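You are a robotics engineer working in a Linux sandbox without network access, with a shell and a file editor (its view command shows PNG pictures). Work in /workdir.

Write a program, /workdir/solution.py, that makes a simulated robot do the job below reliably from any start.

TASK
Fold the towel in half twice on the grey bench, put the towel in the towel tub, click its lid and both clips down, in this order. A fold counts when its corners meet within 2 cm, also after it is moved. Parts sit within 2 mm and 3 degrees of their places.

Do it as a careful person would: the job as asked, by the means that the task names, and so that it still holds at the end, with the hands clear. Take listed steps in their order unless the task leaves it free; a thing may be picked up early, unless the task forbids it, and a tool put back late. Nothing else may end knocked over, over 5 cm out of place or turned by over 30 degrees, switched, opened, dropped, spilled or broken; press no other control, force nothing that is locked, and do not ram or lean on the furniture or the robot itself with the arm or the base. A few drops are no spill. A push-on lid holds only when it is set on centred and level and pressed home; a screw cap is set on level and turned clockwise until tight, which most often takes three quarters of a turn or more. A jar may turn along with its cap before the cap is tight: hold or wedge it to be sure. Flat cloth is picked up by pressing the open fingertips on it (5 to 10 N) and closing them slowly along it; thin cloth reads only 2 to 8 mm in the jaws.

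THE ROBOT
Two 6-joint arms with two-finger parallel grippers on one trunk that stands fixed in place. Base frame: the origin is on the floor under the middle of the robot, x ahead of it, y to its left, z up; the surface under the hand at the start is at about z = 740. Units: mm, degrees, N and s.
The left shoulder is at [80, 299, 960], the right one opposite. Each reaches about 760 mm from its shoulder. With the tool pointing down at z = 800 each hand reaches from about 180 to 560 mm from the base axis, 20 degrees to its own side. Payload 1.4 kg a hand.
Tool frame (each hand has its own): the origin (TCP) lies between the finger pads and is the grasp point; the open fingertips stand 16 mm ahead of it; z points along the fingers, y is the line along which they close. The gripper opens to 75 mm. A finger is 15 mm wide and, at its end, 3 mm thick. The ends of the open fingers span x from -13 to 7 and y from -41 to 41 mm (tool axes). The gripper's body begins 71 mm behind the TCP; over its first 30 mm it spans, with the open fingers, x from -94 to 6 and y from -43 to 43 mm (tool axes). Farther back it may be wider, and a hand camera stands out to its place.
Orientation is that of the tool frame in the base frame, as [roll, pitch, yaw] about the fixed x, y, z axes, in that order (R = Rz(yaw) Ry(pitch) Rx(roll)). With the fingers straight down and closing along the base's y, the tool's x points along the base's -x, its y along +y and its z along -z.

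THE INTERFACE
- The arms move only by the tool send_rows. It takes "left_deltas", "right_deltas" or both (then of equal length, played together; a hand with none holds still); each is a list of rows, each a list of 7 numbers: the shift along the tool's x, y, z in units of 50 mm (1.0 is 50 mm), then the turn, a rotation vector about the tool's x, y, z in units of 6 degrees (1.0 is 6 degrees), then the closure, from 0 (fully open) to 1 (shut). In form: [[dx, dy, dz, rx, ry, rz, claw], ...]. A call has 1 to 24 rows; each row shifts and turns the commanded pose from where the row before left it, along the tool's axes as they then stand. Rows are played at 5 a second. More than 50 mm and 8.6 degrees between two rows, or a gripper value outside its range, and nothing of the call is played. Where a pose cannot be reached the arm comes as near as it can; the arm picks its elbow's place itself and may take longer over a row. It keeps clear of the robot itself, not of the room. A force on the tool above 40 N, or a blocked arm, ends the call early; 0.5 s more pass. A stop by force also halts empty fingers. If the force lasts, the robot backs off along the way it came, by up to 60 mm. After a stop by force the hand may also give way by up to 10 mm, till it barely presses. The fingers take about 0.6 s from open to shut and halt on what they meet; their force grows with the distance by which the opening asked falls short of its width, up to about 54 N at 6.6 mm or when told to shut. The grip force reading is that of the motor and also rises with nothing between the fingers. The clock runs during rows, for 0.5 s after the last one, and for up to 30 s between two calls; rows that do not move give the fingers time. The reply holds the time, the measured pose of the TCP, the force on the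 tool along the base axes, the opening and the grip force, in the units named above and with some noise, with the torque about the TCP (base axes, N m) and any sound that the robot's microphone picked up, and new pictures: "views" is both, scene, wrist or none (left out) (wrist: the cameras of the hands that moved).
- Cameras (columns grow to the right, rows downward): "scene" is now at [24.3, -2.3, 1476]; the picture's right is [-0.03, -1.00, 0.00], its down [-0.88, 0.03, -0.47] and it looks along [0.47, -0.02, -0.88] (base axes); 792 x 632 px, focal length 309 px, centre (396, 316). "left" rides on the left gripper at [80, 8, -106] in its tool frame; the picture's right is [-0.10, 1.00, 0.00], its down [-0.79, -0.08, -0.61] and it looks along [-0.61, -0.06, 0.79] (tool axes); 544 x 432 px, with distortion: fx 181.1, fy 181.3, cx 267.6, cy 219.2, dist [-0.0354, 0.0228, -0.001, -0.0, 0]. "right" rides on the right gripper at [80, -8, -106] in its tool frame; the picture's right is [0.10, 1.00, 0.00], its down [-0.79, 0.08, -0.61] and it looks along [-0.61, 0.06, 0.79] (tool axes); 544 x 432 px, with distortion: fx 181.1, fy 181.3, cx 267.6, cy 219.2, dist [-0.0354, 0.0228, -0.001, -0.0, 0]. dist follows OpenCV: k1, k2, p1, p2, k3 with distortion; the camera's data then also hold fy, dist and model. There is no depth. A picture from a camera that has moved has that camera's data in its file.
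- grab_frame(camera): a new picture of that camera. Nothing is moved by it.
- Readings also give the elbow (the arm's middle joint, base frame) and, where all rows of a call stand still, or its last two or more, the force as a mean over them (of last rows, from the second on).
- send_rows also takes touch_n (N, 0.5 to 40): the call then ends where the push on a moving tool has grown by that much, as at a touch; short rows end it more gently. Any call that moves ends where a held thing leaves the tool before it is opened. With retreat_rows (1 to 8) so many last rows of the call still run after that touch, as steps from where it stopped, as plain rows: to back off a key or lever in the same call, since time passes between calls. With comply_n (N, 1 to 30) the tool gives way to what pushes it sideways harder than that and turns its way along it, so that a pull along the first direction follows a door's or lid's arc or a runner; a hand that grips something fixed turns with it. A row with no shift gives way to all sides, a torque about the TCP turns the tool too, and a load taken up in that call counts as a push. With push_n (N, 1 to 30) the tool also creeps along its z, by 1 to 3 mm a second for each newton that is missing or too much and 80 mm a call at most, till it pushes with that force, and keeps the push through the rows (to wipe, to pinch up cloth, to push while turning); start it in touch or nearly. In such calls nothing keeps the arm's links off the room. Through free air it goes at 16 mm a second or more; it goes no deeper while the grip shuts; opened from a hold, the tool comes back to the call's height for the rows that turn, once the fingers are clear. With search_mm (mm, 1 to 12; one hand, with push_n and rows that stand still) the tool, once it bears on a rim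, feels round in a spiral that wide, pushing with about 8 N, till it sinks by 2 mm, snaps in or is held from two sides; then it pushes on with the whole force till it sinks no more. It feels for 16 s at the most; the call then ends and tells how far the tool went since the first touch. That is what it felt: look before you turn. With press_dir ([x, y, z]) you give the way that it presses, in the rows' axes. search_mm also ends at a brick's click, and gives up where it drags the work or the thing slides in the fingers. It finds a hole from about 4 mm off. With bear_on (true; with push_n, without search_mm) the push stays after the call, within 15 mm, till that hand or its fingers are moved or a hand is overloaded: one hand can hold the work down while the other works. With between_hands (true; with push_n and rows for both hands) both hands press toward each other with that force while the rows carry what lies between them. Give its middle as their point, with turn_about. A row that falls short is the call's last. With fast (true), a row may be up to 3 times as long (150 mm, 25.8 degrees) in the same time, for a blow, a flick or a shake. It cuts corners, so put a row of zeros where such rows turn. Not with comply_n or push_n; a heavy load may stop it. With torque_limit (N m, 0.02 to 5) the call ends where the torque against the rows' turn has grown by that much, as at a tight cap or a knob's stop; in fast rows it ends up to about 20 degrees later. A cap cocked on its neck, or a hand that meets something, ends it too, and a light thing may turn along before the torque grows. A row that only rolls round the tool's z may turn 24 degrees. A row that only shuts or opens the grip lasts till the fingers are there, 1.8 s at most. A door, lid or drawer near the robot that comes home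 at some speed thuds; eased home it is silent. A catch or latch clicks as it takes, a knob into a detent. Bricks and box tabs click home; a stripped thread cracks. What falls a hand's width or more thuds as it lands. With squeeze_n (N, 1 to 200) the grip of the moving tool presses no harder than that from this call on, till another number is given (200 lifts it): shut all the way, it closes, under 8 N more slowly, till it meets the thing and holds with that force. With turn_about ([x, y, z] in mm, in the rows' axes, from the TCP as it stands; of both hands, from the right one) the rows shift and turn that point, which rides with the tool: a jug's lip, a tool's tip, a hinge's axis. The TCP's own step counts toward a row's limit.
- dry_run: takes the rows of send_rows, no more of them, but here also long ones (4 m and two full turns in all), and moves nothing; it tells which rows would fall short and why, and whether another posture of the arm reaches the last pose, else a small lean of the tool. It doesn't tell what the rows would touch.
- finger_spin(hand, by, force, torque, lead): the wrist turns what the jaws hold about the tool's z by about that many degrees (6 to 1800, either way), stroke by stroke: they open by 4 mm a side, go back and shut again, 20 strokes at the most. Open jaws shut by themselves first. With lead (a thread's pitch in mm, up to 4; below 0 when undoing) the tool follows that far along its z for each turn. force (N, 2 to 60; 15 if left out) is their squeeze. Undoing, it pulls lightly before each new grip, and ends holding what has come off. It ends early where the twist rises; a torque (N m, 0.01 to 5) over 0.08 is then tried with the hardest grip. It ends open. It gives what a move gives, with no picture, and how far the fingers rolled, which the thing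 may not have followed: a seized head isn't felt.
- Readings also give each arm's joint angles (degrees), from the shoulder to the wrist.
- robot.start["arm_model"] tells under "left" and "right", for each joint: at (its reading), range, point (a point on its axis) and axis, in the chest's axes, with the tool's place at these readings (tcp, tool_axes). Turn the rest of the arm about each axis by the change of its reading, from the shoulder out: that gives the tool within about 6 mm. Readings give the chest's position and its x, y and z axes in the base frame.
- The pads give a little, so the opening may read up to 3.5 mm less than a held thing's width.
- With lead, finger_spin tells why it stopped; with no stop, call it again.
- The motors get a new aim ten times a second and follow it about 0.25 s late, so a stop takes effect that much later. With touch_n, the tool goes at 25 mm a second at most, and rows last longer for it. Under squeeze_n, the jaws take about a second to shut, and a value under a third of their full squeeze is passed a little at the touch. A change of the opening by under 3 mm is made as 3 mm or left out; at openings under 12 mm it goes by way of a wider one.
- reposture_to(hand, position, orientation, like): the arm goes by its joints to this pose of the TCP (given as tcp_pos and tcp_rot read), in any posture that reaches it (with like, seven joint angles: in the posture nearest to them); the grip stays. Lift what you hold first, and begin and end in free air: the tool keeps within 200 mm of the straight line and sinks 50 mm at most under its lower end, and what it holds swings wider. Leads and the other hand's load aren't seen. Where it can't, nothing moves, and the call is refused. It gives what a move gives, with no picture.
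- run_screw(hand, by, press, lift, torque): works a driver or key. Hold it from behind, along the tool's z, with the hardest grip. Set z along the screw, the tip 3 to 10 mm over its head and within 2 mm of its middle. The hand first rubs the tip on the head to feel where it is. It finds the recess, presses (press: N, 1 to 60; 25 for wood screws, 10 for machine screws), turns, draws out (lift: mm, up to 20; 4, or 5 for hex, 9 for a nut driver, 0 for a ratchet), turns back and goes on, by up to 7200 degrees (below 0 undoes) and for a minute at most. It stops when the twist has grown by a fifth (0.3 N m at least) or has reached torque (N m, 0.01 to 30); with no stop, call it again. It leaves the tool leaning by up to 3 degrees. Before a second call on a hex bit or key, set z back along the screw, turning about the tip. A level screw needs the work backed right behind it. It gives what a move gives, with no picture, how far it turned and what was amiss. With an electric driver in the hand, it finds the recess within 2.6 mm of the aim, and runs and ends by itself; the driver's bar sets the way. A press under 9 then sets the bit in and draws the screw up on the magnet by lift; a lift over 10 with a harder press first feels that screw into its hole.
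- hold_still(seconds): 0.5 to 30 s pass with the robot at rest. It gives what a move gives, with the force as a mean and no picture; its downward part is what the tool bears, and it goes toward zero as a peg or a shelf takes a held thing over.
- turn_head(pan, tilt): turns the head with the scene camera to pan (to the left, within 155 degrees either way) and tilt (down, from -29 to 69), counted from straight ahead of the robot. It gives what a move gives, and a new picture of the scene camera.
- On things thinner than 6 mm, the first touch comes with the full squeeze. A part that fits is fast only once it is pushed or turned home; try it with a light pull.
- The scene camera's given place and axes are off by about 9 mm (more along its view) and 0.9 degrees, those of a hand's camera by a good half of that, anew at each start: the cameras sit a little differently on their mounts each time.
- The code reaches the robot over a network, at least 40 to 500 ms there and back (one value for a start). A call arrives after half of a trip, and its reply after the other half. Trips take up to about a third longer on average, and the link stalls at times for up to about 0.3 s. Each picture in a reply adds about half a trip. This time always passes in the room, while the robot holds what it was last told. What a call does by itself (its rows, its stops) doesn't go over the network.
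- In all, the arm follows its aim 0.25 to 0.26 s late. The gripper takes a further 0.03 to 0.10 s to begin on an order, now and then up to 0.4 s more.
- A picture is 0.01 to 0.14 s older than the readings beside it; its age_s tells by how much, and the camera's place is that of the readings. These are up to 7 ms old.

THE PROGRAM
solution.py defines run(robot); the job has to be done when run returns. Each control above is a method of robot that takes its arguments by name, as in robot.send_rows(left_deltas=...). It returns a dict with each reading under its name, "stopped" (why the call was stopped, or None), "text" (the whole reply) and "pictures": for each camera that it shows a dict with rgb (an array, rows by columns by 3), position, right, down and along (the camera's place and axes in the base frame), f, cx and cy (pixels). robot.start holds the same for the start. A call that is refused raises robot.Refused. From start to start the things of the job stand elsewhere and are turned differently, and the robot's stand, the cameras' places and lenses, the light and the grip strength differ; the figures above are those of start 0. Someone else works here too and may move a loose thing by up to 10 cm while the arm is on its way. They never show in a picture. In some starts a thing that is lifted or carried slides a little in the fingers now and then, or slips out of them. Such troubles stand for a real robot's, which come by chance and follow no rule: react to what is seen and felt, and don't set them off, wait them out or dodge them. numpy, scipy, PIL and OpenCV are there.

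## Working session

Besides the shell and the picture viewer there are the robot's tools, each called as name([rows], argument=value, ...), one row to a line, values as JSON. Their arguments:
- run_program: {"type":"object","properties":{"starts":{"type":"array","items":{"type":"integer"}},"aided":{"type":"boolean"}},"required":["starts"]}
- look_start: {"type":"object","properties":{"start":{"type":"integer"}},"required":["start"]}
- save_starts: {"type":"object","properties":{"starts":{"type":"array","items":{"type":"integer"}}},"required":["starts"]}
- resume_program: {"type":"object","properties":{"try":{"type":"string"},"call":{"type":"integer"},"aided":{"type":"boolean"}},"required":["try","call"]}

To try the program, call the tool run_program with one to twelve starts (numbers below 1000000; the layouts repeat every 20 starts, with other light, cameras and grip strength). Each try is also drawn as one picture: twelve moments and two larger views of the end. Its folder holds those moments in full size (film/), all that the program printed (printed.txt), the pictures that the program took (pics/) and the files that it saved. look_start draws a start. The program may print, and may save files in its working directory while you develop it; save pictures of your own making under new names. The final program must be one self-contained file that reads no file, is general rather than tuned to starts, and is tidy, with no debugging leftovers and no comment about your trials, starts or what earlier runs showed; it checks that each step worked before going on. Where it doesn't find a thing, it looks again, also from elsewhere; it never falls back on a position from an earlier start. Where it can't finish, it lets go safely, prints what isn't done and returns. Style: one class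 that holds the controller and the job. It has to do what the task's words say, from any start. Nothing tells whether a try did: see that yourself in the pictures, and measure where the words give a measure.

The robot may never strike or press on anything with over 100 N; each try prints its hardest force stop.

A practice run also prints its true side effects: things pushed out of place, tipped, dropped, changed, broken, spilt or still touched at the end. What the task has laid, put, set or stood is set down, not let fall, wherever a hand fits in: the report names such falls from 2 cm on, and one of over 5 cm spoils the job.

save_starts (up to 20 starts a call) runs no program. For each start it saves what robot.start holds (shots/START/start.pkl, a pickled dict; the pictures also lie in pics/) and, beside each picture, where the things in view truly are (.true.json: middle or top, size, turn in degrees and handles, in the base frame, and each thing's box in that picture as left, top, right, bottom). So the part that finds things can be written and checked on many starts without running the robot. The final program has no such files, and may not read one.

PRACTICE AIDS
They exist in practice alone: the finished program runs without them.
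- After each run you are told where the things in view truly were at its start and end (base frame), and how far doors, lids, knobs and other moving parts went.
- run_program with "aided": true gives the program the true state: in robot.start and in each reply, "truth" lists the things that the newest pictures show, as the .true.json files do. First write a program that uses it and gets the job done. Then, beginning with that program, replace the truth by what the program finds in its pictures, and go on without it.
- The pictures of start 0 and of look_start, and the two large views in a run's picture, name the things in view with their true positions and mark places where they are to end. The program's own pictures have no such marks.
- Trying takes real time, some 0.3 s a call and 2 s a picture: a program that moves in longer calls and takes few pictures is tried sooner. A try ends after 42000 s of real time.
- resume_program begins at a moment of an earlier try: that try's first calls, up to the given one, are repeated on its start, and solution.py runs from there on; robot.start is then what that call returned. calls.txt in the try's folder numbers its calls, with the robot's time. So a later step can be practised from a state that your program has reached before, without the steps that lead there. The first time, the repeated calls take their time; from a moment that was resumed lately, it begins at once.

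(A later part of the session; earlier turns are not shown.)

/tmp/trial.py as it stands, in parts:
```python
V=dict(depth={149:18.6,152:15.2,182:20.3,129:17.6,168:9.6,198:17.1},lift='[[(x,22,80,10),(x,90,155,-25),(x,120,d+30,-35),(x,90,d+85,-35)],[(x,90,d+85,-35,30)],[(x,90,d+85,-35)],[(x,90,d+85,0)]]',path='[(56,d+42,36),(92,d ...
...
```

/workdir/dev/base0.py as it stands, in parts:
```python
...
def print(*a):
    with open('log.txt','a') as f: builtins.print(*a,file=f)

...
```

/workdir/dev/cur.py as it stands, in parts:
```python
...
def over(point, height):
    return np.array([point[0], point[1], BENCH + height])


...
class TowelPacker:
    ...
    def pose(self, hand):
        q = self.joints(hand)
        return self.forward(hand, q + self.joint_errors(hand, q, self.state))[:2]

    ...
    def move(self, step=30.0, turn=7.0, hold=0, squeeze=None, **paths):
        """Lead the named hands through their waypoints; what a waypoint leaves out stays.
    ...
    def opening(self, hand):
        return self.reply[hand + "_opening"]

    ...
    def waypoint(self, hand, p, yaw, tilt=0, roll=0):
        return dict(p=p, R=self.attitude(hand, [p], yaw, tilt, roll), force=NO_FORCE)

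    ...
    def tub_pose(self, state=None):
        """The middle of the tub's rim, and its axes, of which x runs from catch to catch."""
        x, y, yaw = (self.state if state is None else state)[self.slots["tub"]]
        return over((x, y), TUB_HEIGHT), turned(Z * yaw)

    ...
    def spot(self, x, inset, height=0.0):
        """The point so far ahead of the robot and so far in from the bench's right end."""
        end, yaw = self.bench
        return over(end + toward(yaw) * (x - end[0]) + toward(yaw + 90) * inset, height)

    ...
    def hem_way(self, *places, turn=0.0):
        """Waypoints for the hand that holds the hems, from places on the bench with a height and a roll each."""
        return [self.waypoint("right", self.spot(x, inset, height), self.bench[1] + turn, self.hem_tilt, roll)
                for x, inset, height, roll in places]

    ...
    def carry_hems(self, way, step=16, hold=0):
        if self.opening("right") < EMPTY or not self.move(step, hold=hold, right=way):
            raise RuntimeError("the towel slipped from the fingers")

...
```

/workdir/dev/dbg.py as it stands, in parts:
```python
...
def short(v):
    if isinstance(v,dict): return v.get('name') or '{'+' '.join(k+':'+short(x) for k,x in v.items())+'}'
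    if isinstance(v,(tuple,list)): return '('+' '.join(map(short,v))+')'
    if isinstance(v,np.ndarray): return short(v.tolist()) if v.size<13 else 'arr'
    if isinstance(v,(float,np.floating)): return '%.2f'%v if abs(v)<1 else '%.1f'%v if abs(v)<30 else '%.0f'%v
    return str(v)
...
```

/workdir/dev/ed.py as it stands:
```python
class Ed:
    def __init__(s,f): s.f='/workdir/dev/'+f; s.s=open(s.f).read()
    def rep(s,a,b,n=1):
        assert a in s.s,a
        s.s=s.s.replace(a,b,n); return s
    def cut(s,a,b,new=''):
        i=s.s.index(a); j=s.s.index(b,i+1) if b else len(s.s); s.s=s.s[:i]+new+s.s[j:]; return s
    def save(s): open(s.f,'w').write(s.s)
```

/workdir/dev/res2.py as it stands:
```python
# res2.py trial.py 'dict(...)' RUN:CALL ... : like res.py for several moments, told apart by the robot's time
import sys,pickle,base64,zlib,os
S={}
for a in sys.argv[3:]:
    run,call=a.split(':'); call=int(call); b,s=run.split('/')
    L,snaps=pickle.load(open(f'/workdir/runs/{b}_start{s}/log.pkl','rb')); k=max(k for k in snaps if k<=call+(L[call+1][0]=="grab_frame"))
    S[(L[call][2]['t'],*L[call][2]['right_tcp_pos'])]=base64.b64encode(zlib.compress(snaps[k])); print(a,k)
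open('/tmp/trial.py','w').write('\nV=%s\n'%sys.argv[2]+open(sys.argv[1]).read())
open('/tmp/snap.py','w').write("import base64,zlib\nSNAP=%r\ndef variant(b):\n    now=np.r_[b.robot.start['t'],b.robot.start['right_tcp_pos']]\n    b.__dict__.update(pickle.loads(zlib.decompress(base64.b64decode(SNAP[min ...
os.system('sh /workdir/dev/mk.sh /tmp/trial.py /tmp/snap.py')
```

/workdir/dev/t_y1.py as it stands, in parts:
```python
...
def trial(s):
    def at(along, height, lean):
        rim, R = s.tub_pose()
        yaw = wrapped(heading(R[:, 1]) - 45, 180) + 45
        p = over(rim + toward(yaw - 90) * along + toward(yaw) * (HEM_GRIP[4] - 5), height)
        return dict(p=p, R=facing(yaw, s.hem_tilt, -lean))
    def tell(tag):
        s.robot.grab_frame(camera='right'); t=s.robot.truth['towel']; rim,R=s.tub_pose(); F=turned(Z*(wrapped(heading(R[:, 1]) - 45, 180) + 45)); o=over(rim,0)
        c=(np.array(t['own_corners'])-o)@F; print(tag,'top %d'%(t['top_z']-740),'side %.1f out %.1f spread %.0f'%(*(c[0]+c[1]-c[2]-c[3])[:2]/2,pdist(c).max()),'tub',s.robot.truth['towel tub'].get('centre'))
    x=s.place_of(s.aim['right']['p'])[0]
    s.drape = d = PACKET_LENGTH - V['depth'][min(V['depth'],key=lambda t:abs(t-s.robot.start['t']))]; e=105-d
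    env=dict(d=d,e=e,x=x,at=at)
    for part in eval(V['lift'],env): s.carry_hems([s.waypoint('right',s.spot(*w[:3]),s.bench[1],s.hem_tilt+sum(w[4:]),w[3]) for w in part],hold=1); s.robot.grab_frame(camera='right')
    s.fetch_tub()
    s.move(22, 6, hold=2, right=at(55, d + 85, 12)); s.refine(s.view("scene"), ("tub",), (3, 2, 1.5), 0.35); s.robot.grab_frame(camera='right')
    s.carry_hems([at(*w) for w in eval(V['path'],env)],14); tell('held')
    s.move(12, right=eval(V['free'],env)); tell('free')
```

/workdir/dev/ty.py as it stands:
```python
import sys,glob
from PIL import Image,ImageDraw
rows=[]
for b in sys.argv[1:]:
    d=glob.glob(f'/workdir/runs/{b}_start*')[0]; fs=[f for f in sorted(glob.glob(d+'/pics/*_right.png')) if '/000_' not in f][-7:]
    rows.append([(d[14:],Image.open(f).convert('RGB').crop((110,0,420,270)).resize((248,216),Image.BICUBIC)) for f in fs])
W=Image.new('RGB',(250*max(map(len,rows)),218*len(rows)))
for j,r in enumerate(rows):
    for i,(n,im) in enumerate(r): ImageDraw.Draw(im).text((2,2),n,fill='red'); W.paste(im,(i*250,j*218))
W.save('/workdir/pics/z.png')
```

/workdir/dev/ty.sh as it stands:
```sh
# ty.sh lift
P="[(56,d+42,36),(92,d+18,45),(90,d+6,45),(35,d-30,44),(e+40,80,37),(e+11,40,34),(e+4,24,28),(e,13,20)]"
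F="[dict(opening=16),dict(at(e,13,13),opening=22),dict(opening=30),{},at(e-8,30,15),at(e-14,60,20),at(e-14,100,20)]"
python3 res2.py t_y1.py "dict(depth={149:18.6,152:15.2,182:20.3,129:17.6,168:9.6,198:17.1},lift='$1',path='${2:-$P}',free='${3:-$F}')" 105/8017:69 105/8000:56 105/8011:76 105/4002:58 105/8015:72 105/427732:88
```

resume_program(try="105_start4002", call=58, aided=true)

```text
start 4002: the program ran to its end; ended at 164 s after 23 calls; force stops 0; side effects: none; picture: runs/109_start4002/film.png
truly, at the start (base frame, mm): towel middle [339.0, -205.0, 742.0], its own corners [[197.0, -382.0, 743.0], [477.0, -381.0, 741.0], [488.0, -30.0, 741.0], [193.0, -29.0, 741.0]], 95% lying open; grey bench top [419.0, 250.0, 740.0], turned -90.0 degrees; towel tub top [569.0, 120.0, 744.0], turned 92.0 degrees; towel tub middle [569.0, 120.0, 769.0], turned 92.0 degrees; blue tub lid middle [284.0, 181.0, 758.0], turned -87.0 degrees; crumpled t-shirt middle [322.0, 445.0, 770.0], its own corners (two of the hem, then the upper outer ends) [[245.0, 465.0, 742.0], [311.0, 416.0, 744.0], [310.0, 359.0, 741.0], [267.0, 534.0, 741.0]], the middle of its top edge [421.0, 420.0, 749.0], 18% lying open; left tub clip middle [278.0, 313.0, 754.0], turned to 99.9 degrees (shut 0.0, open 100.0); right tub clip middle [290.0, 49.0, 754.0], turned to 99.9 degrees (shut 0.0, open 100.0); folded orange t-shirt middle [322.0, 735.0, 771.0], turned -89.0 degrees; folded orange t-shirt middle [331.0, 728.0, 750.0], turned -91.0 degrees
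truly, at the end (base frame, mm): towel middle [376.0, -111.0, 748.0], its own corners [[441.0, -19.0, 750.0], [441.0, -21.0, 745.0], [433.0, -25.0, 752.0], [440.0, -25.0, 751.0]], 26% lying open; grey bench top [419.0, 250.0, 740.0], turned -90.0 degrees; towel tub top [378.0, -107.0, 744.0], turned 91.0 degrees; towel tub middle [378.0, -107.0, 769.0], turned 91.0 degrees; blue tub lid middle [284.0, 181.0, 758.0], turned -87.0 degrees; right tub clip middle [290.0, 49.0, 754.0], turned to 99.9 degrees (shut 0.0, open 100.0); crumpled t-shirt middle [322.0, 445.0, 770.0], its own corners (two of the hem, then the upper outer ends) [[245.0, 465.0, 742.0], [311.0, 416.0, 744.0], [310.0, 359.0, 741.0], [267.0, 534.0, 741.0]], the middle of its top edge [421.0, 420.0, 749.0], 18% lying open; folded orange t-shirt middle [322.0, 735.0, 771.0], turned -89.0 degrees; folded orange t-shirt middle [331.0, 728.0, 750.0], turned -91.0 degrees; left tub clip middle [278.0, 313.0, 754.0], turned to 99.9 degrees (shut 0.0, open 100.0)
truly, parts that move: left tub clip turns from 0 (shut) to 100 (open) degrees: 99.9 at the start, 99.9 to 99.9 on the way, 99.9 at the end; right tub clip turns from 0 (shut) to 100 (open) degrees: 99.9 at the start, 99.9 to 99.9 on the way, 99.9 at the end
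held top 40 side 0.8 out 8.5 spread 16 tub [378.0, -109.0, 769.0]
free top 23 side 4.7 out 4.8 spread 11 tub [378.0, -107.0, 769.0]
```

```bash
cd /workdir/dev; python3 ty.py 108 109
```

```text
(no output)
```

View /workdir/pics/z.png

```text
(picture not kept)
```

```bash
cd /workdir/dev; python3 - <<'E'
from ed import Ed
Ed('t_y1.py').rep("s.carry_hems(s.hem_way(*part));","s.carry_hems([s.waypoint('right',s.spot(*w[:3]),s.bench[1],s.hem_tilt+sum(w[4:]),w[3]) for w in part],hold=1);").save()
E
sh ty.sh "[[(x,22,80,10),(x,90,155,-25),(x,120,d+30,-35),(x,90,d+85,-35)],[(x,90,d+85,-35,30)],[(x,90,d+85,-35)],[(x,90,d+85,0)]]" > /dev/null
```

```text
(no output)
```

resume_program(try="105_start4002", call=58, aided=true)

```text
start 4002: the program ran to its end; ended at 166 s after 23 calls; force stops 0; side effects: none; picture: runs/110_start4002/film.png
truly, at the start (base frame, mm): towel middle [339.0, -205.0, 742.0], its own corners [[197.0, -382.0, 743.0], [477.0, -381.0, 741.0], [488.0, -30.0, 741.0], [193.0, -29.0, 741.0]], 95% lying open; grey bench top [419.0, 250.0, 740.0], turned -90.0 degrees; towel tub top [569.0, 120.0, 744.0], turned 92.0 degrees; towel tub middle [569.0, 120.0, 769.0], turned 92.0 degrees; blue tub lid middle [284.0, 181.0, 758.0], turned -87.0 degrees; crumpled t-shirt middle [322.0, 445.0, 770.0], its own corners (two of the hem, then the upper outer ends) [[245.0, 465.0, 742.0], [311.0, 416.0, 744.0], [310.0, 359.0, 741.0], [267.0, 534.0, 741.0]], the middle of its top edge [421.0, 420.0, 749.0], 18% lying open; left tub clip middle [278.0, 313.0, 754.0], turned to 99.9 degrees (shut 0.0, open 100.0); right tub clip middle [290.0, 49.0, 754.0], turned to 99.9 degrees (shut 0.0, open 100.0); folded orange t-shirt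 middle [322.0, 735.0, 771.0], turned -89.0 degrees; folded orange t-shirt middle [331.0, 728.0, 750.0], turned -91.0 degrees
truly, at the end (base frame, mm): towel middle [375.0, -111.0, 747.0], its own corners [[441.0, -19.0, 749.0], [441.0, -20.0, 745.0], [434.0, -26.0, 752.0], [440.0, -25.0, 751.0]], 26% lying open; grey bench top [419.0, 250.0, 740.0], turned -90.0 degrees; towel tub top [378.0, -106.0, 744.0], turned 91.0 degrees; towel tub middle [378.0, -106.0, 769.0], turned 91.0 degrees; blue tub lid middle [284.0, 181.0, 758.0], turned -87.0 degrees; right tub clip middle [290.0, 49.0, 754.0], turned to 99.9 degrees (shut 0.0, open 100.0); crumpled t-shirt middle [322.0, 445.0, 770.0], its own corners (two of the hem, then the upper outer ends) [[245.0, 465.0, 742.0], [311.0, 416.0, 744.0], [310.0, 359.0, 741.0], [267.0, 534.0, 741.0]], the middle of its top edge [421.0, 420.0, 749.0], 18% lying open; folded orange t-shirt middle [322.0, 735.0, 771.0], turned -89.0 degrees; folded orange t-shirt middle [331.0, 728.0, 750.0], turned -91.0 degrees; left tub clip middle [278.0, 313.0, 754.0], turned to 99.9 degrees (shut 0.0, open 100.0)
truly, parts that move: left tub clip turns from 0 (shut) to 100 (open) degrees: 99.9 at the start, 99.9 to 99.9 on the way, 99.9 at the end; right tub clip turns from 0 (shut) to 100 (open) degrees: 99.9 at the start, 99.9 to 99.9 on the way, 99.9 at the end
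held top 39 side 1.8 out 7.9 spread 15 tub [378.0, -109.0, 769.0]
free top 24 side 4.2 out 5.9 spread 12 tub [378.0, -106.0, 769.0]
```

```bash
cd /workdir/dev; sh ty.sh "[[(x,22,80,10),(x,90,155,-25),(x,120,d+30,-35),(x,90,d+85,-35)],[(x,60,d+85,-70)],[(x,90,d+85,-35)],[(x,90,d+85,0)]]" > /dev/null
```

```text
(no output)
```

resume_program(try="105_start4002", call=58, aided=true)

```text
start 4002: the program ran to its end; ended at 166 s after 23 calls; force stops 0; side effects: none; picture: runs/111_start4002/film.png
truly, at the start (base frame, mm): towel middle [339.0, -205.0, 742.0], its own corners [[197.0, -382.0, 743.0], [477.0, -381.0, 741.0], [488.0, -30.0, 741.0], [193.0, -29.0, 741.0]], 95% lying open; grey bench top [419.0, 250.0, 740.0], turned -90.0 degrees; towel tub top [569.0, 120.0, 744.0], turned 92.0 degrees; towel tub middle [569.0, 120.0, 769.0], turned 92.0 degrees; blue tub lid middle [284.0, 181.0, 758.0], turned -87.0 degrees; crumpled t-shirt middle [322.0, 445.0, 770.0], its own corners (two of the hem, then the upper outer ends) [[245.0, 465.0, 742.0], [311.0, 416.0, 744.0], [310.0, 359.0, 741.0], [267.0, 534.0, 741.0]], the middle of its top edge [421.0, 420.0, 749.0], 18% lying open; left tub clip middle [278.0, 313.0, 754.0], turned to 99.9 degrees (shut 0.0, open 100.0); right tub clip middle [290.0, 49.0, 754.0], turned to 99.9 degrees (shut 0.0, open 100.0); folded orange t-shirt middle [322.0, 735.0, 771.0], turned -89.0 degrees; folded orange t-shirt middle [331.0, 728.0, 750.0], turned -91.0 degrees
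truly, at the end (base frame, mm): towel middle [380.0, -112.0, 747.0], its own corners [[444.0, -18.0, 749.0], [444.0, -20.0, 745.0], [437.0, -26.0, 752.0], [443.0, -24.0, 751.0]], 26% lying open; grey bench top [419.0, 250.0, 740.0], turned -90.0 degrees; towel tub top [382.0, -108.0, 744.0], turned 91.0 degrees; towel tub middle [382.0, -108.0, 769.0], turned 91.0 degrees; blue tub lid middle [284.0, 181.0, 758.0], turned -87.0 degrees; right tub clip middle [290.0, 49.0, 754.0], turned to 99.9 degrees (shut 0.0, open 100.0); crumpled t-shirt middle [322.0, 445.0, 770.0], its own corners (two of the hem, then the upper outer ends) [[245.0, 465.0, 742.0], [311.0, 416.0, 744.0], [310.0, 359.0, 741.0], [267.0, 534.0, 741.0]], the middle of its top edge [421.0, 420.0, 749.0], 18% lying open; folded orange t-shirt middle [322.0, 735.0, 771.0], turned -89.0 degrees; folded orange t-shirt middle [331.0, 728.0, 750.0], turned -91.0 degrees; left tub clip middle [278.0, 313.0, 754.0], turned to 99.9 degrees (shut 0.0, open 100.0)
truly, parts that move: left tub clip turns from 0 (shut) to 100 (open) degrees: 99.9 at the start, 99.9 to 99.9 on the way, 99.9 at the end; right tub clip turns from 0 (shut) to 100 (open) degrees: 99.9 at the start, 99.9 to 99.9 on the way, 99.9 at the end
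held top 40 side 1.8 out 7.4 spread 14 tub [382.0, -110.0, 769.0]
free top 20 side 4.2 out 5.8 spread 12 tub [382.0, -108.0, 769.0]
```

```bash
cd /workdir/dev; python3 ty.py 110 111
```

```text
(no output)
```

View /workdir/pics/z.png

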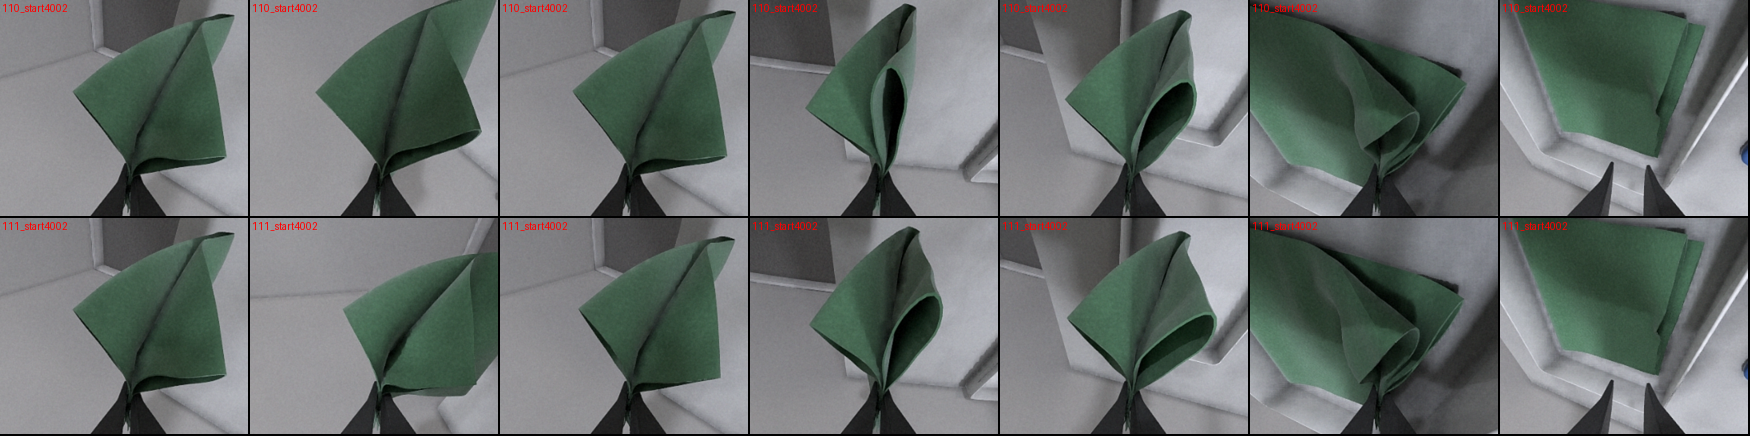

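```bash
cd /workdir/dev; python3 - <<'E'
from ed import Ed
Ed('t_y1.py').rep("    s.move(12, right=eval(V['free'],env)); tell('free')","""    for part in eval(V['free'],env):
        s.move(12, right=part); tell('free'); p,R=s.pose('right'); print('   ',short(p-over(s.tub_pose()[0],0)),'lean %.1f'%np.degrees(np.arcsin(-R[1,2])),short(s.reply['right_wrist_force']),s.opening('right'))""").save()
E
sh ty.sh "[[(x,22,80,25),(x,90,155,0),(x,120,d+30,0),(x,90,d+85,0)]]" "" "[[{}],[dict(opening=16),{}],[dict(opening=23),{}],[dict(opening=30),{}],[at(e-8,30,20)],[at(e-14,60,20)],[at(e-14,100,20)]]" > /dev/null
```

```text
(no output)
```

resume_program(try="105_start8017", call=69, aided=true)

```text
start 8017: the program ran to its end; ended at 187 s after 29 calls; force stops 0; side effects: none; picture: runs/112_start8017/film.png
truly, at the start (base frame, mm): towel middle [428.0, -167.0, 742.0], its own corners [[268.0, -328.0, 743.0], [547.0, -357.0, 741.0], [594.0, -9.0, 741.0], [301.0, 23.0, 741.0]], 94% lying open; grey bench top [469.0, 250.0, 740.0], turned -90.0 degrees; towel tub top [607.0, 186.0, 744.0], turned -84.0 degrees; towel tub middle [607.0, 186.0, 769.0], turned -84.0 degrees; blue tub lid middle [346.0, 156.0, 758.0], turned -89.0 degrees; crumpled t-shirt middle [372.0, 445.0, 770.0], its own corners (two of the hem, then the upper outer ends) [[295.0, 465.0, 742.0], [361.0, 416.0, 744.0], [360.0, 359.0, 741.0], [317.0, 534.0, 741.0]], the middle of its top edge [471.0, 420.0, 749.0], 18% lying open; left tub clip middle [343.0, 288.0, 754.0], turned to 99.9 degrees (shut 0.0, open 100.0); right tub clip middle [349.0, 23.0, 754.0], turned to 99.9 degrees (shut 0.0, open 100.0); folded orange t-shirt middle [372.0, 735.0, 771.0], turned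 -89.0 degrees; folded orange t-shirt middle [381.0, 728.0, 750.0], turned -91.0 degrees
truly, at the end (base frame, mm): towel middle [397.0, -142.0, 749.0], its own corners [[457.0, -50.0, 751.0], [457.0, -51.0, 745.0], [452.0, -56.0, 753.0], [458.0, -52.0, 752.0]], 26% lying open; grey bench top [469.0, 250.0, 740.0], turned -90.0 degrees; towel tub top [392.0, -133.0, 744.0], turned -89.0 degrees; towel tub middle [392.0, -133.0, 769.0], turned -89.0 degrees; blue tub lid middle [346.0, 156.0, 758.0], turned -89.0 degrees; right tub clip middle [349.0, 23.0, 754.0], turned to 99.9 degrees (shut 0.0, open 100.0); crumpled t-shirt middle [372.0, 445.0, 770.0], its own corners (two of the hem, then the upper outer ends) [[295.0, 465.0, 742.0], [361.0, 416.0, 744.0], [360.0, 359.0, 741.0], [317.0, 534.0, 741.0]], the middle of its top edge [471.0, 420.0, 749.0], 18% lying open; folded orange t-shirt middle [372.0, 735.0, 771.0], turned -89.0 degrees; folded orange t-shirt middle [381.0, 728.0, 750.0], turned -91.0 degrees; left tub clip middle [343.0, 288.0, 754.0], turned to 99.9 degrees (shut 0.0, open 100.0)
truly, parts that move: left tub clip turns from 0 (shut) to 100 (open) degrees: 99.9 at the start, 99.9 to 99.9 on the way, 99.9 at the end; right tub clip turns from 0 (shut) to 100 (open) degrees: 99.9 at the start, 99.9 to 99.9 on the way, 99.9 at the end
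held top 42 side -2.5 out 12.0 spread 19 tub [392.0, -136.0, 769.0]
free top 42 side -2.5 out 12.0 spread 19 tub [392.0, -136.0, 769.0]
    (13.3 49 18.0) lean 20.4 (1.1 1.2 3.2) 4.9
free top 43 side -0.5 out 7.0 spread 15 tub [392.0, -136.0, 769.0]
    (14.3 52 16.3) lean 19.5 (-0.80 0.90 1.1) 15.9
free top 42 side -0.5 out 6.5 spread 15 tub [392.0, -135.0, 769.0]
    (14.8 52 15.9) lean 19.2 (1.3 0.60 2.1) 22.9
free top 42 side -0.0 out 6.0 spread 15 tub [392.0, -133.0, 769.0]
    (14.6 51 17.2) lean 19.6 (-1.3 -1.6 1.7) 29.9
free top 42 side -0.0 out 6.0 spread 15 tub [392.0, -133.0, 769.0]
    (11.9 57 25.7) lean 19.6 (0.00 -0.90 -0.70) 29.9
free top 43 side 2.0 out 3.5 spread 11 tub [392.0, -133.0, 769.0]
    (12.1 64 56) lean 19.6 (-0.50 0.00 -0.50) 29.9
free top 43 side 2.0 out 3.5 spread 11 tub [392.0, -133.0, 769.0]
    (11.9 64 96) lean 19.7 (0.40 -0.10 -2.2) 29.9
```

```bash
cd /workdir/dev; python3 ty.py 112
```

```text
(no output)
```

View /workdir/pics/z.png

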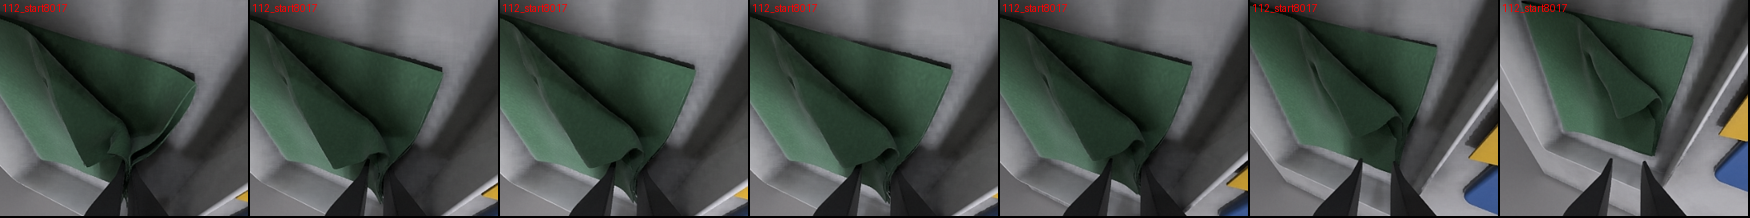

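```bash
cd /workdir/dev; sh ty.sh "[[(x,22,80,10),(x,90,155,-25),(x,120,d+30,-35),(x,90,d+85,-35),(x,90,d+85,0)]]" "" "[[dict(at(e,16,20),opening=16),dict(at(e,19,19),opening=23),dict(at(e,21,18),opening=30),{},at(e-8,33,18),at(e-14,60,20),at(e-14,100,20)]]" > /dev/null
```

```text
(no output)
```

resume_program(try="105_start8017", call=69, aided=true)

```text
start 8017: the program ran to its end; ended at 183 s after 18 calls; force stops 0; side effects: none; picture: runs/113_start8017/film.png
truly, at the start (base frame, mm): towel middle [428.0, -167.0, 742.0], its own corners [[268.0, -328.0, 743.0], [547.0, -357.0, 741.0], [594.0, -9.0, 741.0], [301.0, 23.0, 741.0]], 94% lying open; grey bench top [469.0, 250.0, 740.0], turned -90.0 degrees; towel tub top [607.0, 186.0, 744.0], turned -84.0 degrees; towel tub middle [607.0, 186.0, 769.0], turned -84.0 degrees; blue tub lid middle [346.0, 156.0, 758.0], turned -89.0 degrees; crumpled t-shirt middle [372.0, 445.0, 770.0], its own corners (two of the hem, then the upper outer ends) [[295.0, 465.0, 742.0], [361.0, 416.0, 744.0], [360.0, 359.0, 741.0], [317.0, 534.0, 741.0]], the middle of its top edge [471.0, 420.0, 749.0], 18% lying open; left tub clip middle [343.0, 288.0, 754.0], turned to 99.9 degrees (shut 0.0, open 100.0); right tub clip middle [349.0, 23.0, 754.0], turned to 99.9 degrees (shut 0.0, open 100.0); folded orange t-shirt middle [372.0, 735.0, 771.0], turned -89.0 degrees; folded orange t-shirt middle [381.0, 728.0, 750.0], turned -91.0 degrees
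truly, at the end (base frame, mm): towel middle [391.0, -143.0, 747.0], its own corners [[454.0, -52.0, 750.0], [453.0, -52.0, 745.0], [451.0, -57.0, 753.0], [456.0, -55.0, 752.0]], 26% lying open; grey bench top [469.0, 250.0, 740.0], turned -90.0 degrees; towel tub top [391.0, -134.0, 744.0], turned -89.0 degrees; towel tub middle [391.0, -134.0, 769.0], turned -89.0 degrees; blue tub lid middle [346.0, 156.0, 758.0], turned -89.0 degrees; right tub clip middle [349.0, 23.0, 754.0], turned to 99.9 degrees (shut 0.0, open 100.0); crumpled t-shirt middle [372.0, 445.0, 770.0], its own corners (two of the hem, then the upper outer ends) [[295.0, 465.0, 742.0], [361.0, 416.0, 744.0], [360.0, 359.0, 741.0], [317.0, 534.0, 741.0]], the middle of its top edge [471.0, 420.0, 749.0], 18% lying open; folded orange t-shirt middle [372.0, 735.0, 771.0], turned -89.0 degrees; folded orange t-shirt middle [381.0, 728.0, 750.0], turned -91.0 degrees; left tub clip middle [343.0, 288.0, 754.0], turned to 99.9 degrees (shut 0.0, open 100.0)
truly, parts that move: left tub clip turns from 0 (shut) to 100 (open) degrees: 99.9 at the start, 99.9 to 99.9 on the way, 99.9 at the end; right tub clip turns from 0 (shut) to 100 (open) degrees: 99.9 at the start, 99.9 to 99.9 on the way, 99.9 at the end
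held top 36 side -1.5 out 8.5 spread 14 tub [391.0, -136.0, 769.0]
free top 19 side -0.0 out 4.0 spread 10 tub [391.0, -134.0, 769.0]
    (10.4 66 94) lean 19.1 (2.4 2.4 -1.4) 30.2
```

resume_program(try="105_start427732", call=88, aided=true)

```text
start 427732: the program ran to its end; ended at 235 s after 18 calls; force stops 0; side effects: none; picture: runs/114_start427732/film.png
truly, at the start (base frame, mm): towel middle [360.0, -105.0, 742.0], its own corners [[204.0, -270.0, 743.0], [483.0, -292.0, 741.0], [522.0, 57.0, 741.0], [228.0, 82.0, 741.0]], 94% lying open; grey bench top [469.0, 350.0, 740.0], turned -90.0 degrees; towel tub top [602.0, 313.0, 744.0], turned -81.0 degrees; towel tub middle [602.0, 313.0, 769.0], turned -81.0 degrees; blue tub lid middle [350.0, 229.0, 758.0], turned -92.0 degrees; left tub clip middle [355.0, 362.0, 754.0], turned to 99.9 degrees (shut 0.0, open 100.0); right tub clip middle [345.0, 97.0, 754.0], turned to 99.9 degrees (shut 0.0, open 100.0); crumpled t-shirt middle [372.0, 545.0, 770.0], its own corners (two of the hem, then the upper outer ends) [[295.0, 565.0, 742.0], [361.0, 516.0, 744.0], [360.0, 459.0, 741.0], [317.0, 634.0, 741.0]], the middle of its top edge [471.0, 520.0, 749.0], 18% lying open
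truly, at the end (base frame, mm): towel middle [386.0, -69.0, 748.0], its own corners [[447.0, 23.0, 750.0], [449.0, 21.0, 745.0], [448.0, 19.0, 753.0], [451.0, 21.0, 752.0]], 26% lying open; grey bench top [469.0, 350.0, 740.0], turned -90.0 degrees; towel tub top [385.0, -61.0, 744.0], turned -90.0 degrees; towel tub middle [385.0, -61.0, 769.0], turned -90.0 degrees; blue tub lid middle [296.0, 292.0, 758.0], turned -92.0 degrees; right tub clip middle [290.0, 160.0, 754.0], turned to 99.9 degrees (shut 0.0, open 100.0); crumpled t-shirt middle [372.0, 545.0, 770.0], its own corners (two of the hem, then the upper outer ends) [[295.0, 565.0, 742.0], [361.0, 516.0, 744.0], [360.0, 459.0, 741.0], [317.0, 634.0, 741.0]], the middle of its top edge [471.0, 520.0, 749.0], 18% lying open; left tub clip middle [301.0, 425.0, 754.0], turned to 99.9 degrees (shut 0.0, open 100.0); folded orange t-shirt middle [372.0, 835.0, 771.0], turned -89.0 degrees; folded orange t-shirt middle [381.0, 828.0, 750.0], turned -91.0 degrees
truly, parts that move: left tub clip turns from 0 (shut) to 100 (open) degrees: 99.9 at the start, 99.9 to 99.9 on the way, 99.9 at the end; right tub clip turns from 0 (shut) to 100 (open) degrees: 99.9 at the start, 99.9 to 99.9 on the way, 99.9 at the end
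held top 37 side -3.3 out 9.9 spread 21 tub [385.0, -64.0, 769.0]
free top 35 side -1.6 out 2.0 spread 8 tub [385.0, -61.0, 769.0]
    (13.5 66 96) lean 19.1 (-0.60 0.70 -0.90) 29.8
```

resume_program(try="105_start8015", call=72, aided=true)

```text
start 8015: the program ran to its end; ended at 206 s after 18 calls; force stops 0; side effects: none; picture: runs/115_start8015/film.png
truly, at the start (base frame, mm): towel middle [518.0, -155.0, 742.0], its own corners [[375.0, -332.0, 743.0], [656.0, -332.0, 741.0], [667.0, 20.0, 741.0], [372.0, 21.0, 741.0]], 94% lying open; grey bench top [569.0, 300.0, 740.0], turned -90.0 degrees; towel tub top [696.0, 251.0, 744.0], turned 6.0 degrees; towel tub middle [696.0, 251.0, 769.0], turned 6.0 degrees; blue tub lid middle [429.0, 185.0, 758.0], turned -84.0 degrees; crumpled t-shirt middle [472.0, 495.0, 770.0], its own corners (two of the hem, then the upper outer ends) [[395.0, 515.0, 742.0], [461.0, 466.0, 744.0], [460.0, 409.0, 741.0], [417.0, 584.0, 741.0]], the middle of its top edge [571.0, 470.0, 749.0], 18% lying open; right tub clip middle [442.0, 53.0, 754.0], turned to 99.9 degrees (shut 0.0, open 100.0); left tub clip middle [416.0, 316.0, 754.0], turned to 99.9 degrees (shut 0.0, open 100.0); folded orange t-shirt middle [472.0, 785.0, 771.0], turned -89.0 degrees; folded orange t-shirt middle [481.0, 778.0, 750.0], turned -91.0 degrees
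truly, at the end (base frame, mm): towel middle [467.0, -87.0, 747.0], its own corners [[375.0, -27.0, 749.0], [378.0, -27.0, 745.0], [379.0, -31.0, 752.0], [376.0, -25.0, 751.0]], 26% lying open; grey bench top [569.0, 300.0, 740.0], turned -90.0 degrees; towel tub top [451.0, -87.0, 744.0], turned 0.0 degrees; towel tub middle [451.0, -87.0, 769.0], turned 0.0 degrees; blue tub lid middle [429.0, 185.0, 758.0], turned -84.0 degrees; right tub clip middle [442.0, 53.0, 754.0], turned to 99.9 degrees (shut 0.0, open 100.0); crumpled t-shirt middle [472.0, 495.0, 770.0], its own corners (two of the hem, then the upper outer ends) [[395.0, 515.0, 742.0], [461.0, 466.0, 744.0], [460.0, 409.0, 741.0], [417.0, 584.0, 741.0]], the middle of its top edge [571.0, 470.0, 749.0], 18% lying open; left tub clip middle [416.0, 316.0, 754.0], turned to 99.9 degrees (shut 0.0, open 100.0); folded orange t-shirt middle [472.0, 785.0, 771.0], turned -89.0 degrees; folded orange t-shirt middle [481.0, 778.0, 750.0], turned -91.0 degrees
truly, parts that move: right tub clip turns from 0 (shut) to 100 (open) degrees: 99.9 at the start, 99.9 to 99.9 on the way, 99.9 at the end; left tub clip turns from 0 (shut) to 100 (open) degrees: 99.9 at the start, 99.9 to 99.9 on the way, 99.9 at the end
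held top 24 side -1.5 out 5.5 spread 13 tub [451.0, -87.0, 769.0]
free top 19 side 1.0 out 1.0 spread 8 tub [451.0, -87.0, 769.0]
    (-75 12.9 99) lean -15.0 (4.7 1.9 -1.0) 29.6
```

```bash
cd /workdir/dev; python3 ty.py 113 114 115
```

```text
(no output)
```

View /workdir/pics/z.png

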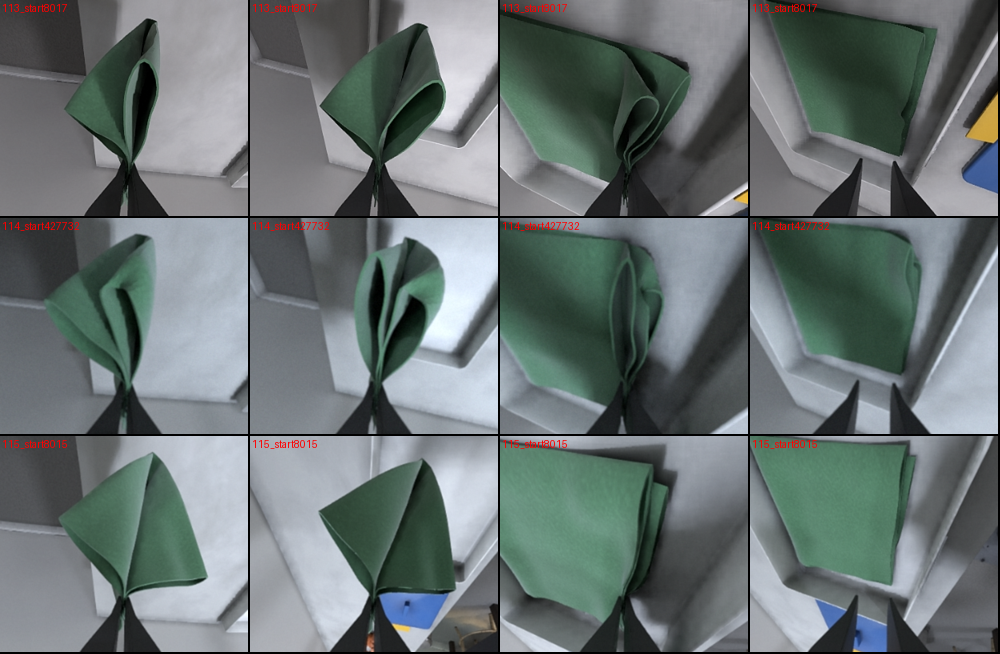

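```bash
cd /workdir/dev; sh ty.sh "[[(x,22,80,10),(x,90,155,-25),(x,120,d+30,-35),(x,90,d+85,-35),(x,90,d+85,0)]]" "" "[[dict(opening=14),{}],[at(e,14,8),{},{}],[dict(opening=30),{}],[at(e-8,33,14),at(e-14,60,20),at(e-14,100,20)]]" > /dev/null
```

```text
(no output)
```

resume_program(try="105_start427732", call=88, aided=true)

```text
start 427732: the program ran to its end; ended at 239 s after 24 calls; force stops 0; side effects: none; picture: runs/116_start427732/film.png
truly, at the start (base frame, mm): towel middle [360.0, -105.0, 742.0], its own corners [[204.0, -270.0, 743.0], [483.0, -292.0, 741.0], [522.0, 57.0, 741.0], [228.0, 82.0, 741.0]], 94% lying open; grey bench top [469.0, 350.0, 740.0], turned -90.0 degrees; towel tub top [602.0, 313.0, 744.0], turned -81.0 degrees; towel tub middle [602.0, 313.0, 769.0], turned -81.0 degrees; blue tub lid middle [350.0, 229.0, 758.0], turned -92.0 degrees; left tub clip middle [355.0, 362.0, 754.0], turned to 99.9 degrees (shut 0.0, open 100.0); right tub clip middle [345.0, 97.0, 754.0], turned to 99.9 degrees (shut 0.0, open 100.0); crumpled t-shirt middle [372.0, 545.0, 770.0], its own corners (two of the hem, then the upper outer ends) [[295.0, 565.0, 742.0], [361.0, 516.0, 744.0], [360.0, 459.0, 741.0], [317.0, 634.0, 741.0]], the middle of its top edge [471.0, 520.0, 749.0], 18% lying open
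truly, at the end (base frame, mm): towel middle [386.0, -70.0, 748.0], its own corners [[446.0, 22.0, 751.0], [447.0, 20.0, 745.0], [446.0, 19.0, 753.0], [450.0, 20.0, 752.0]], 26% lying open; grey bench top [469.0, 350.0, 740.0], turned -90.0 degrees; towel tub top [384.0, -63.0, 744.0], turned -90.0 degrees; towel tub middle [384.0, -63.0, 769.0], turned -90.0 degrees; blue tub lid middle [296.0, 292.0, 758.0], turned -92.0 degrees; right tub clip middle [290.0, 160.0, 754.0], turned to 99.9 degrees (shut 0.0, open 100.0); crumpled t-shirt middle [372.0, 545.0, 770.0], its own corners (two of the hem, then the upper outer ends) [[295.0, 565.0, 742.0], [361.0, 516.0, 744.0], [360.0, 459.0, 741.0], [317.0, 634.0, 741.0]], the middle of its top edge [471.0, 520.0, 749.0], 18% lying open; left tub clip middle [301.0, 425.0, 754.0], turned to 99.9 degrees (shut 0.0, open 100.0); folded orange t-shirt middle [372.0, 835.0, 771.0], turned -89.0 degrees; folded orange t-shirt middle [381.0, 828.0, 750.0], turned -91.0 degrees
truly, parts that move: left tub clip turns from 0 (shut) to 100 (open) degrees: 99.9 at the start, 99.9 to 99.9 on the way, 99.9 at the end; right tub clip turns from 0 (shut) to 100 (open) degrees: 99.9 at the start, 99.9 to 99.9 on the way, 99.9 at the end
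held top 38 side -3.7 out 9.4 spread 21 tub [384.0, -63.0, 769.0]
free top 37 side -2.6 out 5.4 spread 17 tub [384.0, -63.0, 769.0]
    (13.0 53 13.0) lean 19.7 (-0.30 1.2 0.20) 13.8
free top 37 side -1.7 out 6.5 spread 18 tub [384.0, -63.0, 769.0]
    (13.1 54 11.8) lean 7.8 (1.4 1.6 0.40) 13.8
free top 36 side -3.1 out 3.9 spread 15 tub [384.0, -63.0, 769.0]
    (12.5 54 11.1) lean 7.7 (1.4 0.90 -0.60) 29.8
free top 35 side -1.5 out 1.5 spread 8 tub [384.0, -63.0, 769.0]
    (13.3 67 97) lean 19.1 (5.0 6.7 -0.10) 29.8
```

```bash
cd /workdir/dev; sh ty.sh "[[(x,22,80,10),(x,90,155,-25),(x,120,d+30,-35),(x,90,d+85,-35),(x,90,d+85,0)]]" "" "[[dict(opening=14),{}],[at(e-5,23,20),{},{}],[dict(opening=30),{}],[at(e-8,33,20),at(e-14,60,20),at(e-14,100,20)]]" > /dev/null
```

```text
(no output)
```

resume_program(try="105_start427732", call=88, aided=true)

```text
start 427732: the program ran to its end; ended at 239 s after 24 calls; force stops 0; side effects: none; picture: runs/117_start427732/film.png
truly, at the start (base frame, mm): towel middle [360.0, -105.0, 742.0], its own corners [[204.0, -270.0, 743.0], [483.0, -292.0, 741.0], [522.0, 57.0, 741.0], [228.0, 82.0, 741.0]], 94% lying open; grey bench top [469.0, 350.0, 740.0], turned -90.0 degrees; towel tub top [602.0, 313.0, 744.0], turned -81.0 degrees; towel tub middle [602.0, 313.0, 769.0], turned -81.0 degrees; blue tub lid middle [350.0, 229.0, 758.0], turned -92.0 degrees; left tub clip middle [355.0, 362.0, 754.0], turned to 99.9 degrees (shut 0.0, open 100.0); right tub clip middle [345.0, 97.0, 754.0], turned to 99.9 degrees (shut 0.0, open 100.0); crumpled t-shirt middle [372.0, 545.0, 770.0], its own corners (two of the hem, then the upper outer ends) [[295.0, 565.0, 742.0], [361.0, 516.0, 744.0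], [360.0, 459.0, 741.0], [317.0, 634.0, 741.0]], the middle of its top edge [471.0, 520.0, 749.0], 18% lying open
truly, at the end (base frame, mm): towel middle [386.0, -70.0, 748.0], its own corners [[448.0, 22.0, 750.0], [449.0, 20.0, 745.0], [448.0, 18.0, 753.0], [452.0, 20.0, 752.0]], 26% lying open; grey bench top [469.0, 350.0, 740.0], turned -90.0 degrees; towel tub top [385.0, -63.0, 744.0], turned -90.0 degrees; towel tub middle [385.0, -63.0, 769.0], turned -90.0 degrees; blue tub lid middle [296.0, 292.0, 758.0], turned -92.0 degrees; right tub clip middle [290.0, 160.0, 754.0], turned to 99.9 degrees (shut 0.0, open 100.0); crumpled t-shirt middle [372.0, 545.0, 770.0], its own corners (two of the hem, then the upper outer ends) [[295.0, 565.0, 742.0], [361.0, 516.0, 744.0], [360.0, 459.0, 741.0], [317.0, 634.0, 741.0]], the middle of its top edge [471.0, 520.0, 749.0], 18% lying open; left tub clip middle [301.0, 425.0, 754.0], turned to 99.9 degrees (shut 0.0, open 100.0); folded orange t-shirt middle [372.0, 835.0, 771.0], turned -89.0 degrees; folded orange t-shirt middle [381.0, 828.0, 750.0], turned -91.0 degrees
truly, parts that move: left tub clip turns from 0 (shut) to 100 (open) degrees: 99.9 at the start, 99.9 to 99.9 on the way, 99.9 at the end; right tub clip turns from 0 (shut) to 100 (open) degrees: 99.9 at the start, 99.9 to 99.9 on the way, 99.9 at the end
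held top 37 side -3.8 out 9.9 spread 20 tub [385.0, -63.0, 769.0]
free top 37 side -3.1 out 4.9 spread 16 tub [385.0, -63.0, 769.0]
    (13.0 53 12.9) lean 19.5 (-0.40 0.80 0.70) 13.8
free top 37 side -3.2 out 5.9 spread 17 tub [385.0, -63.0, 769.0]
    (15.6 58 23.9) lean 19.1 (-0.40 -1.1 0.60) 13.8
free top 37 side -3.6 out 3.4 spread 16 tub [385.0, -63.0, 769.0]
    (15.4 58 23.9) lean 19.1 (0.20 -0.60 0.10) 29.8
free top 35 side -1.6 out 2.0 spread 8 tub [385.0, -63.0, 769.0]
    (14.9 66 97) lean 19.6 (1.9 1.4 -0.30) 29.8
```

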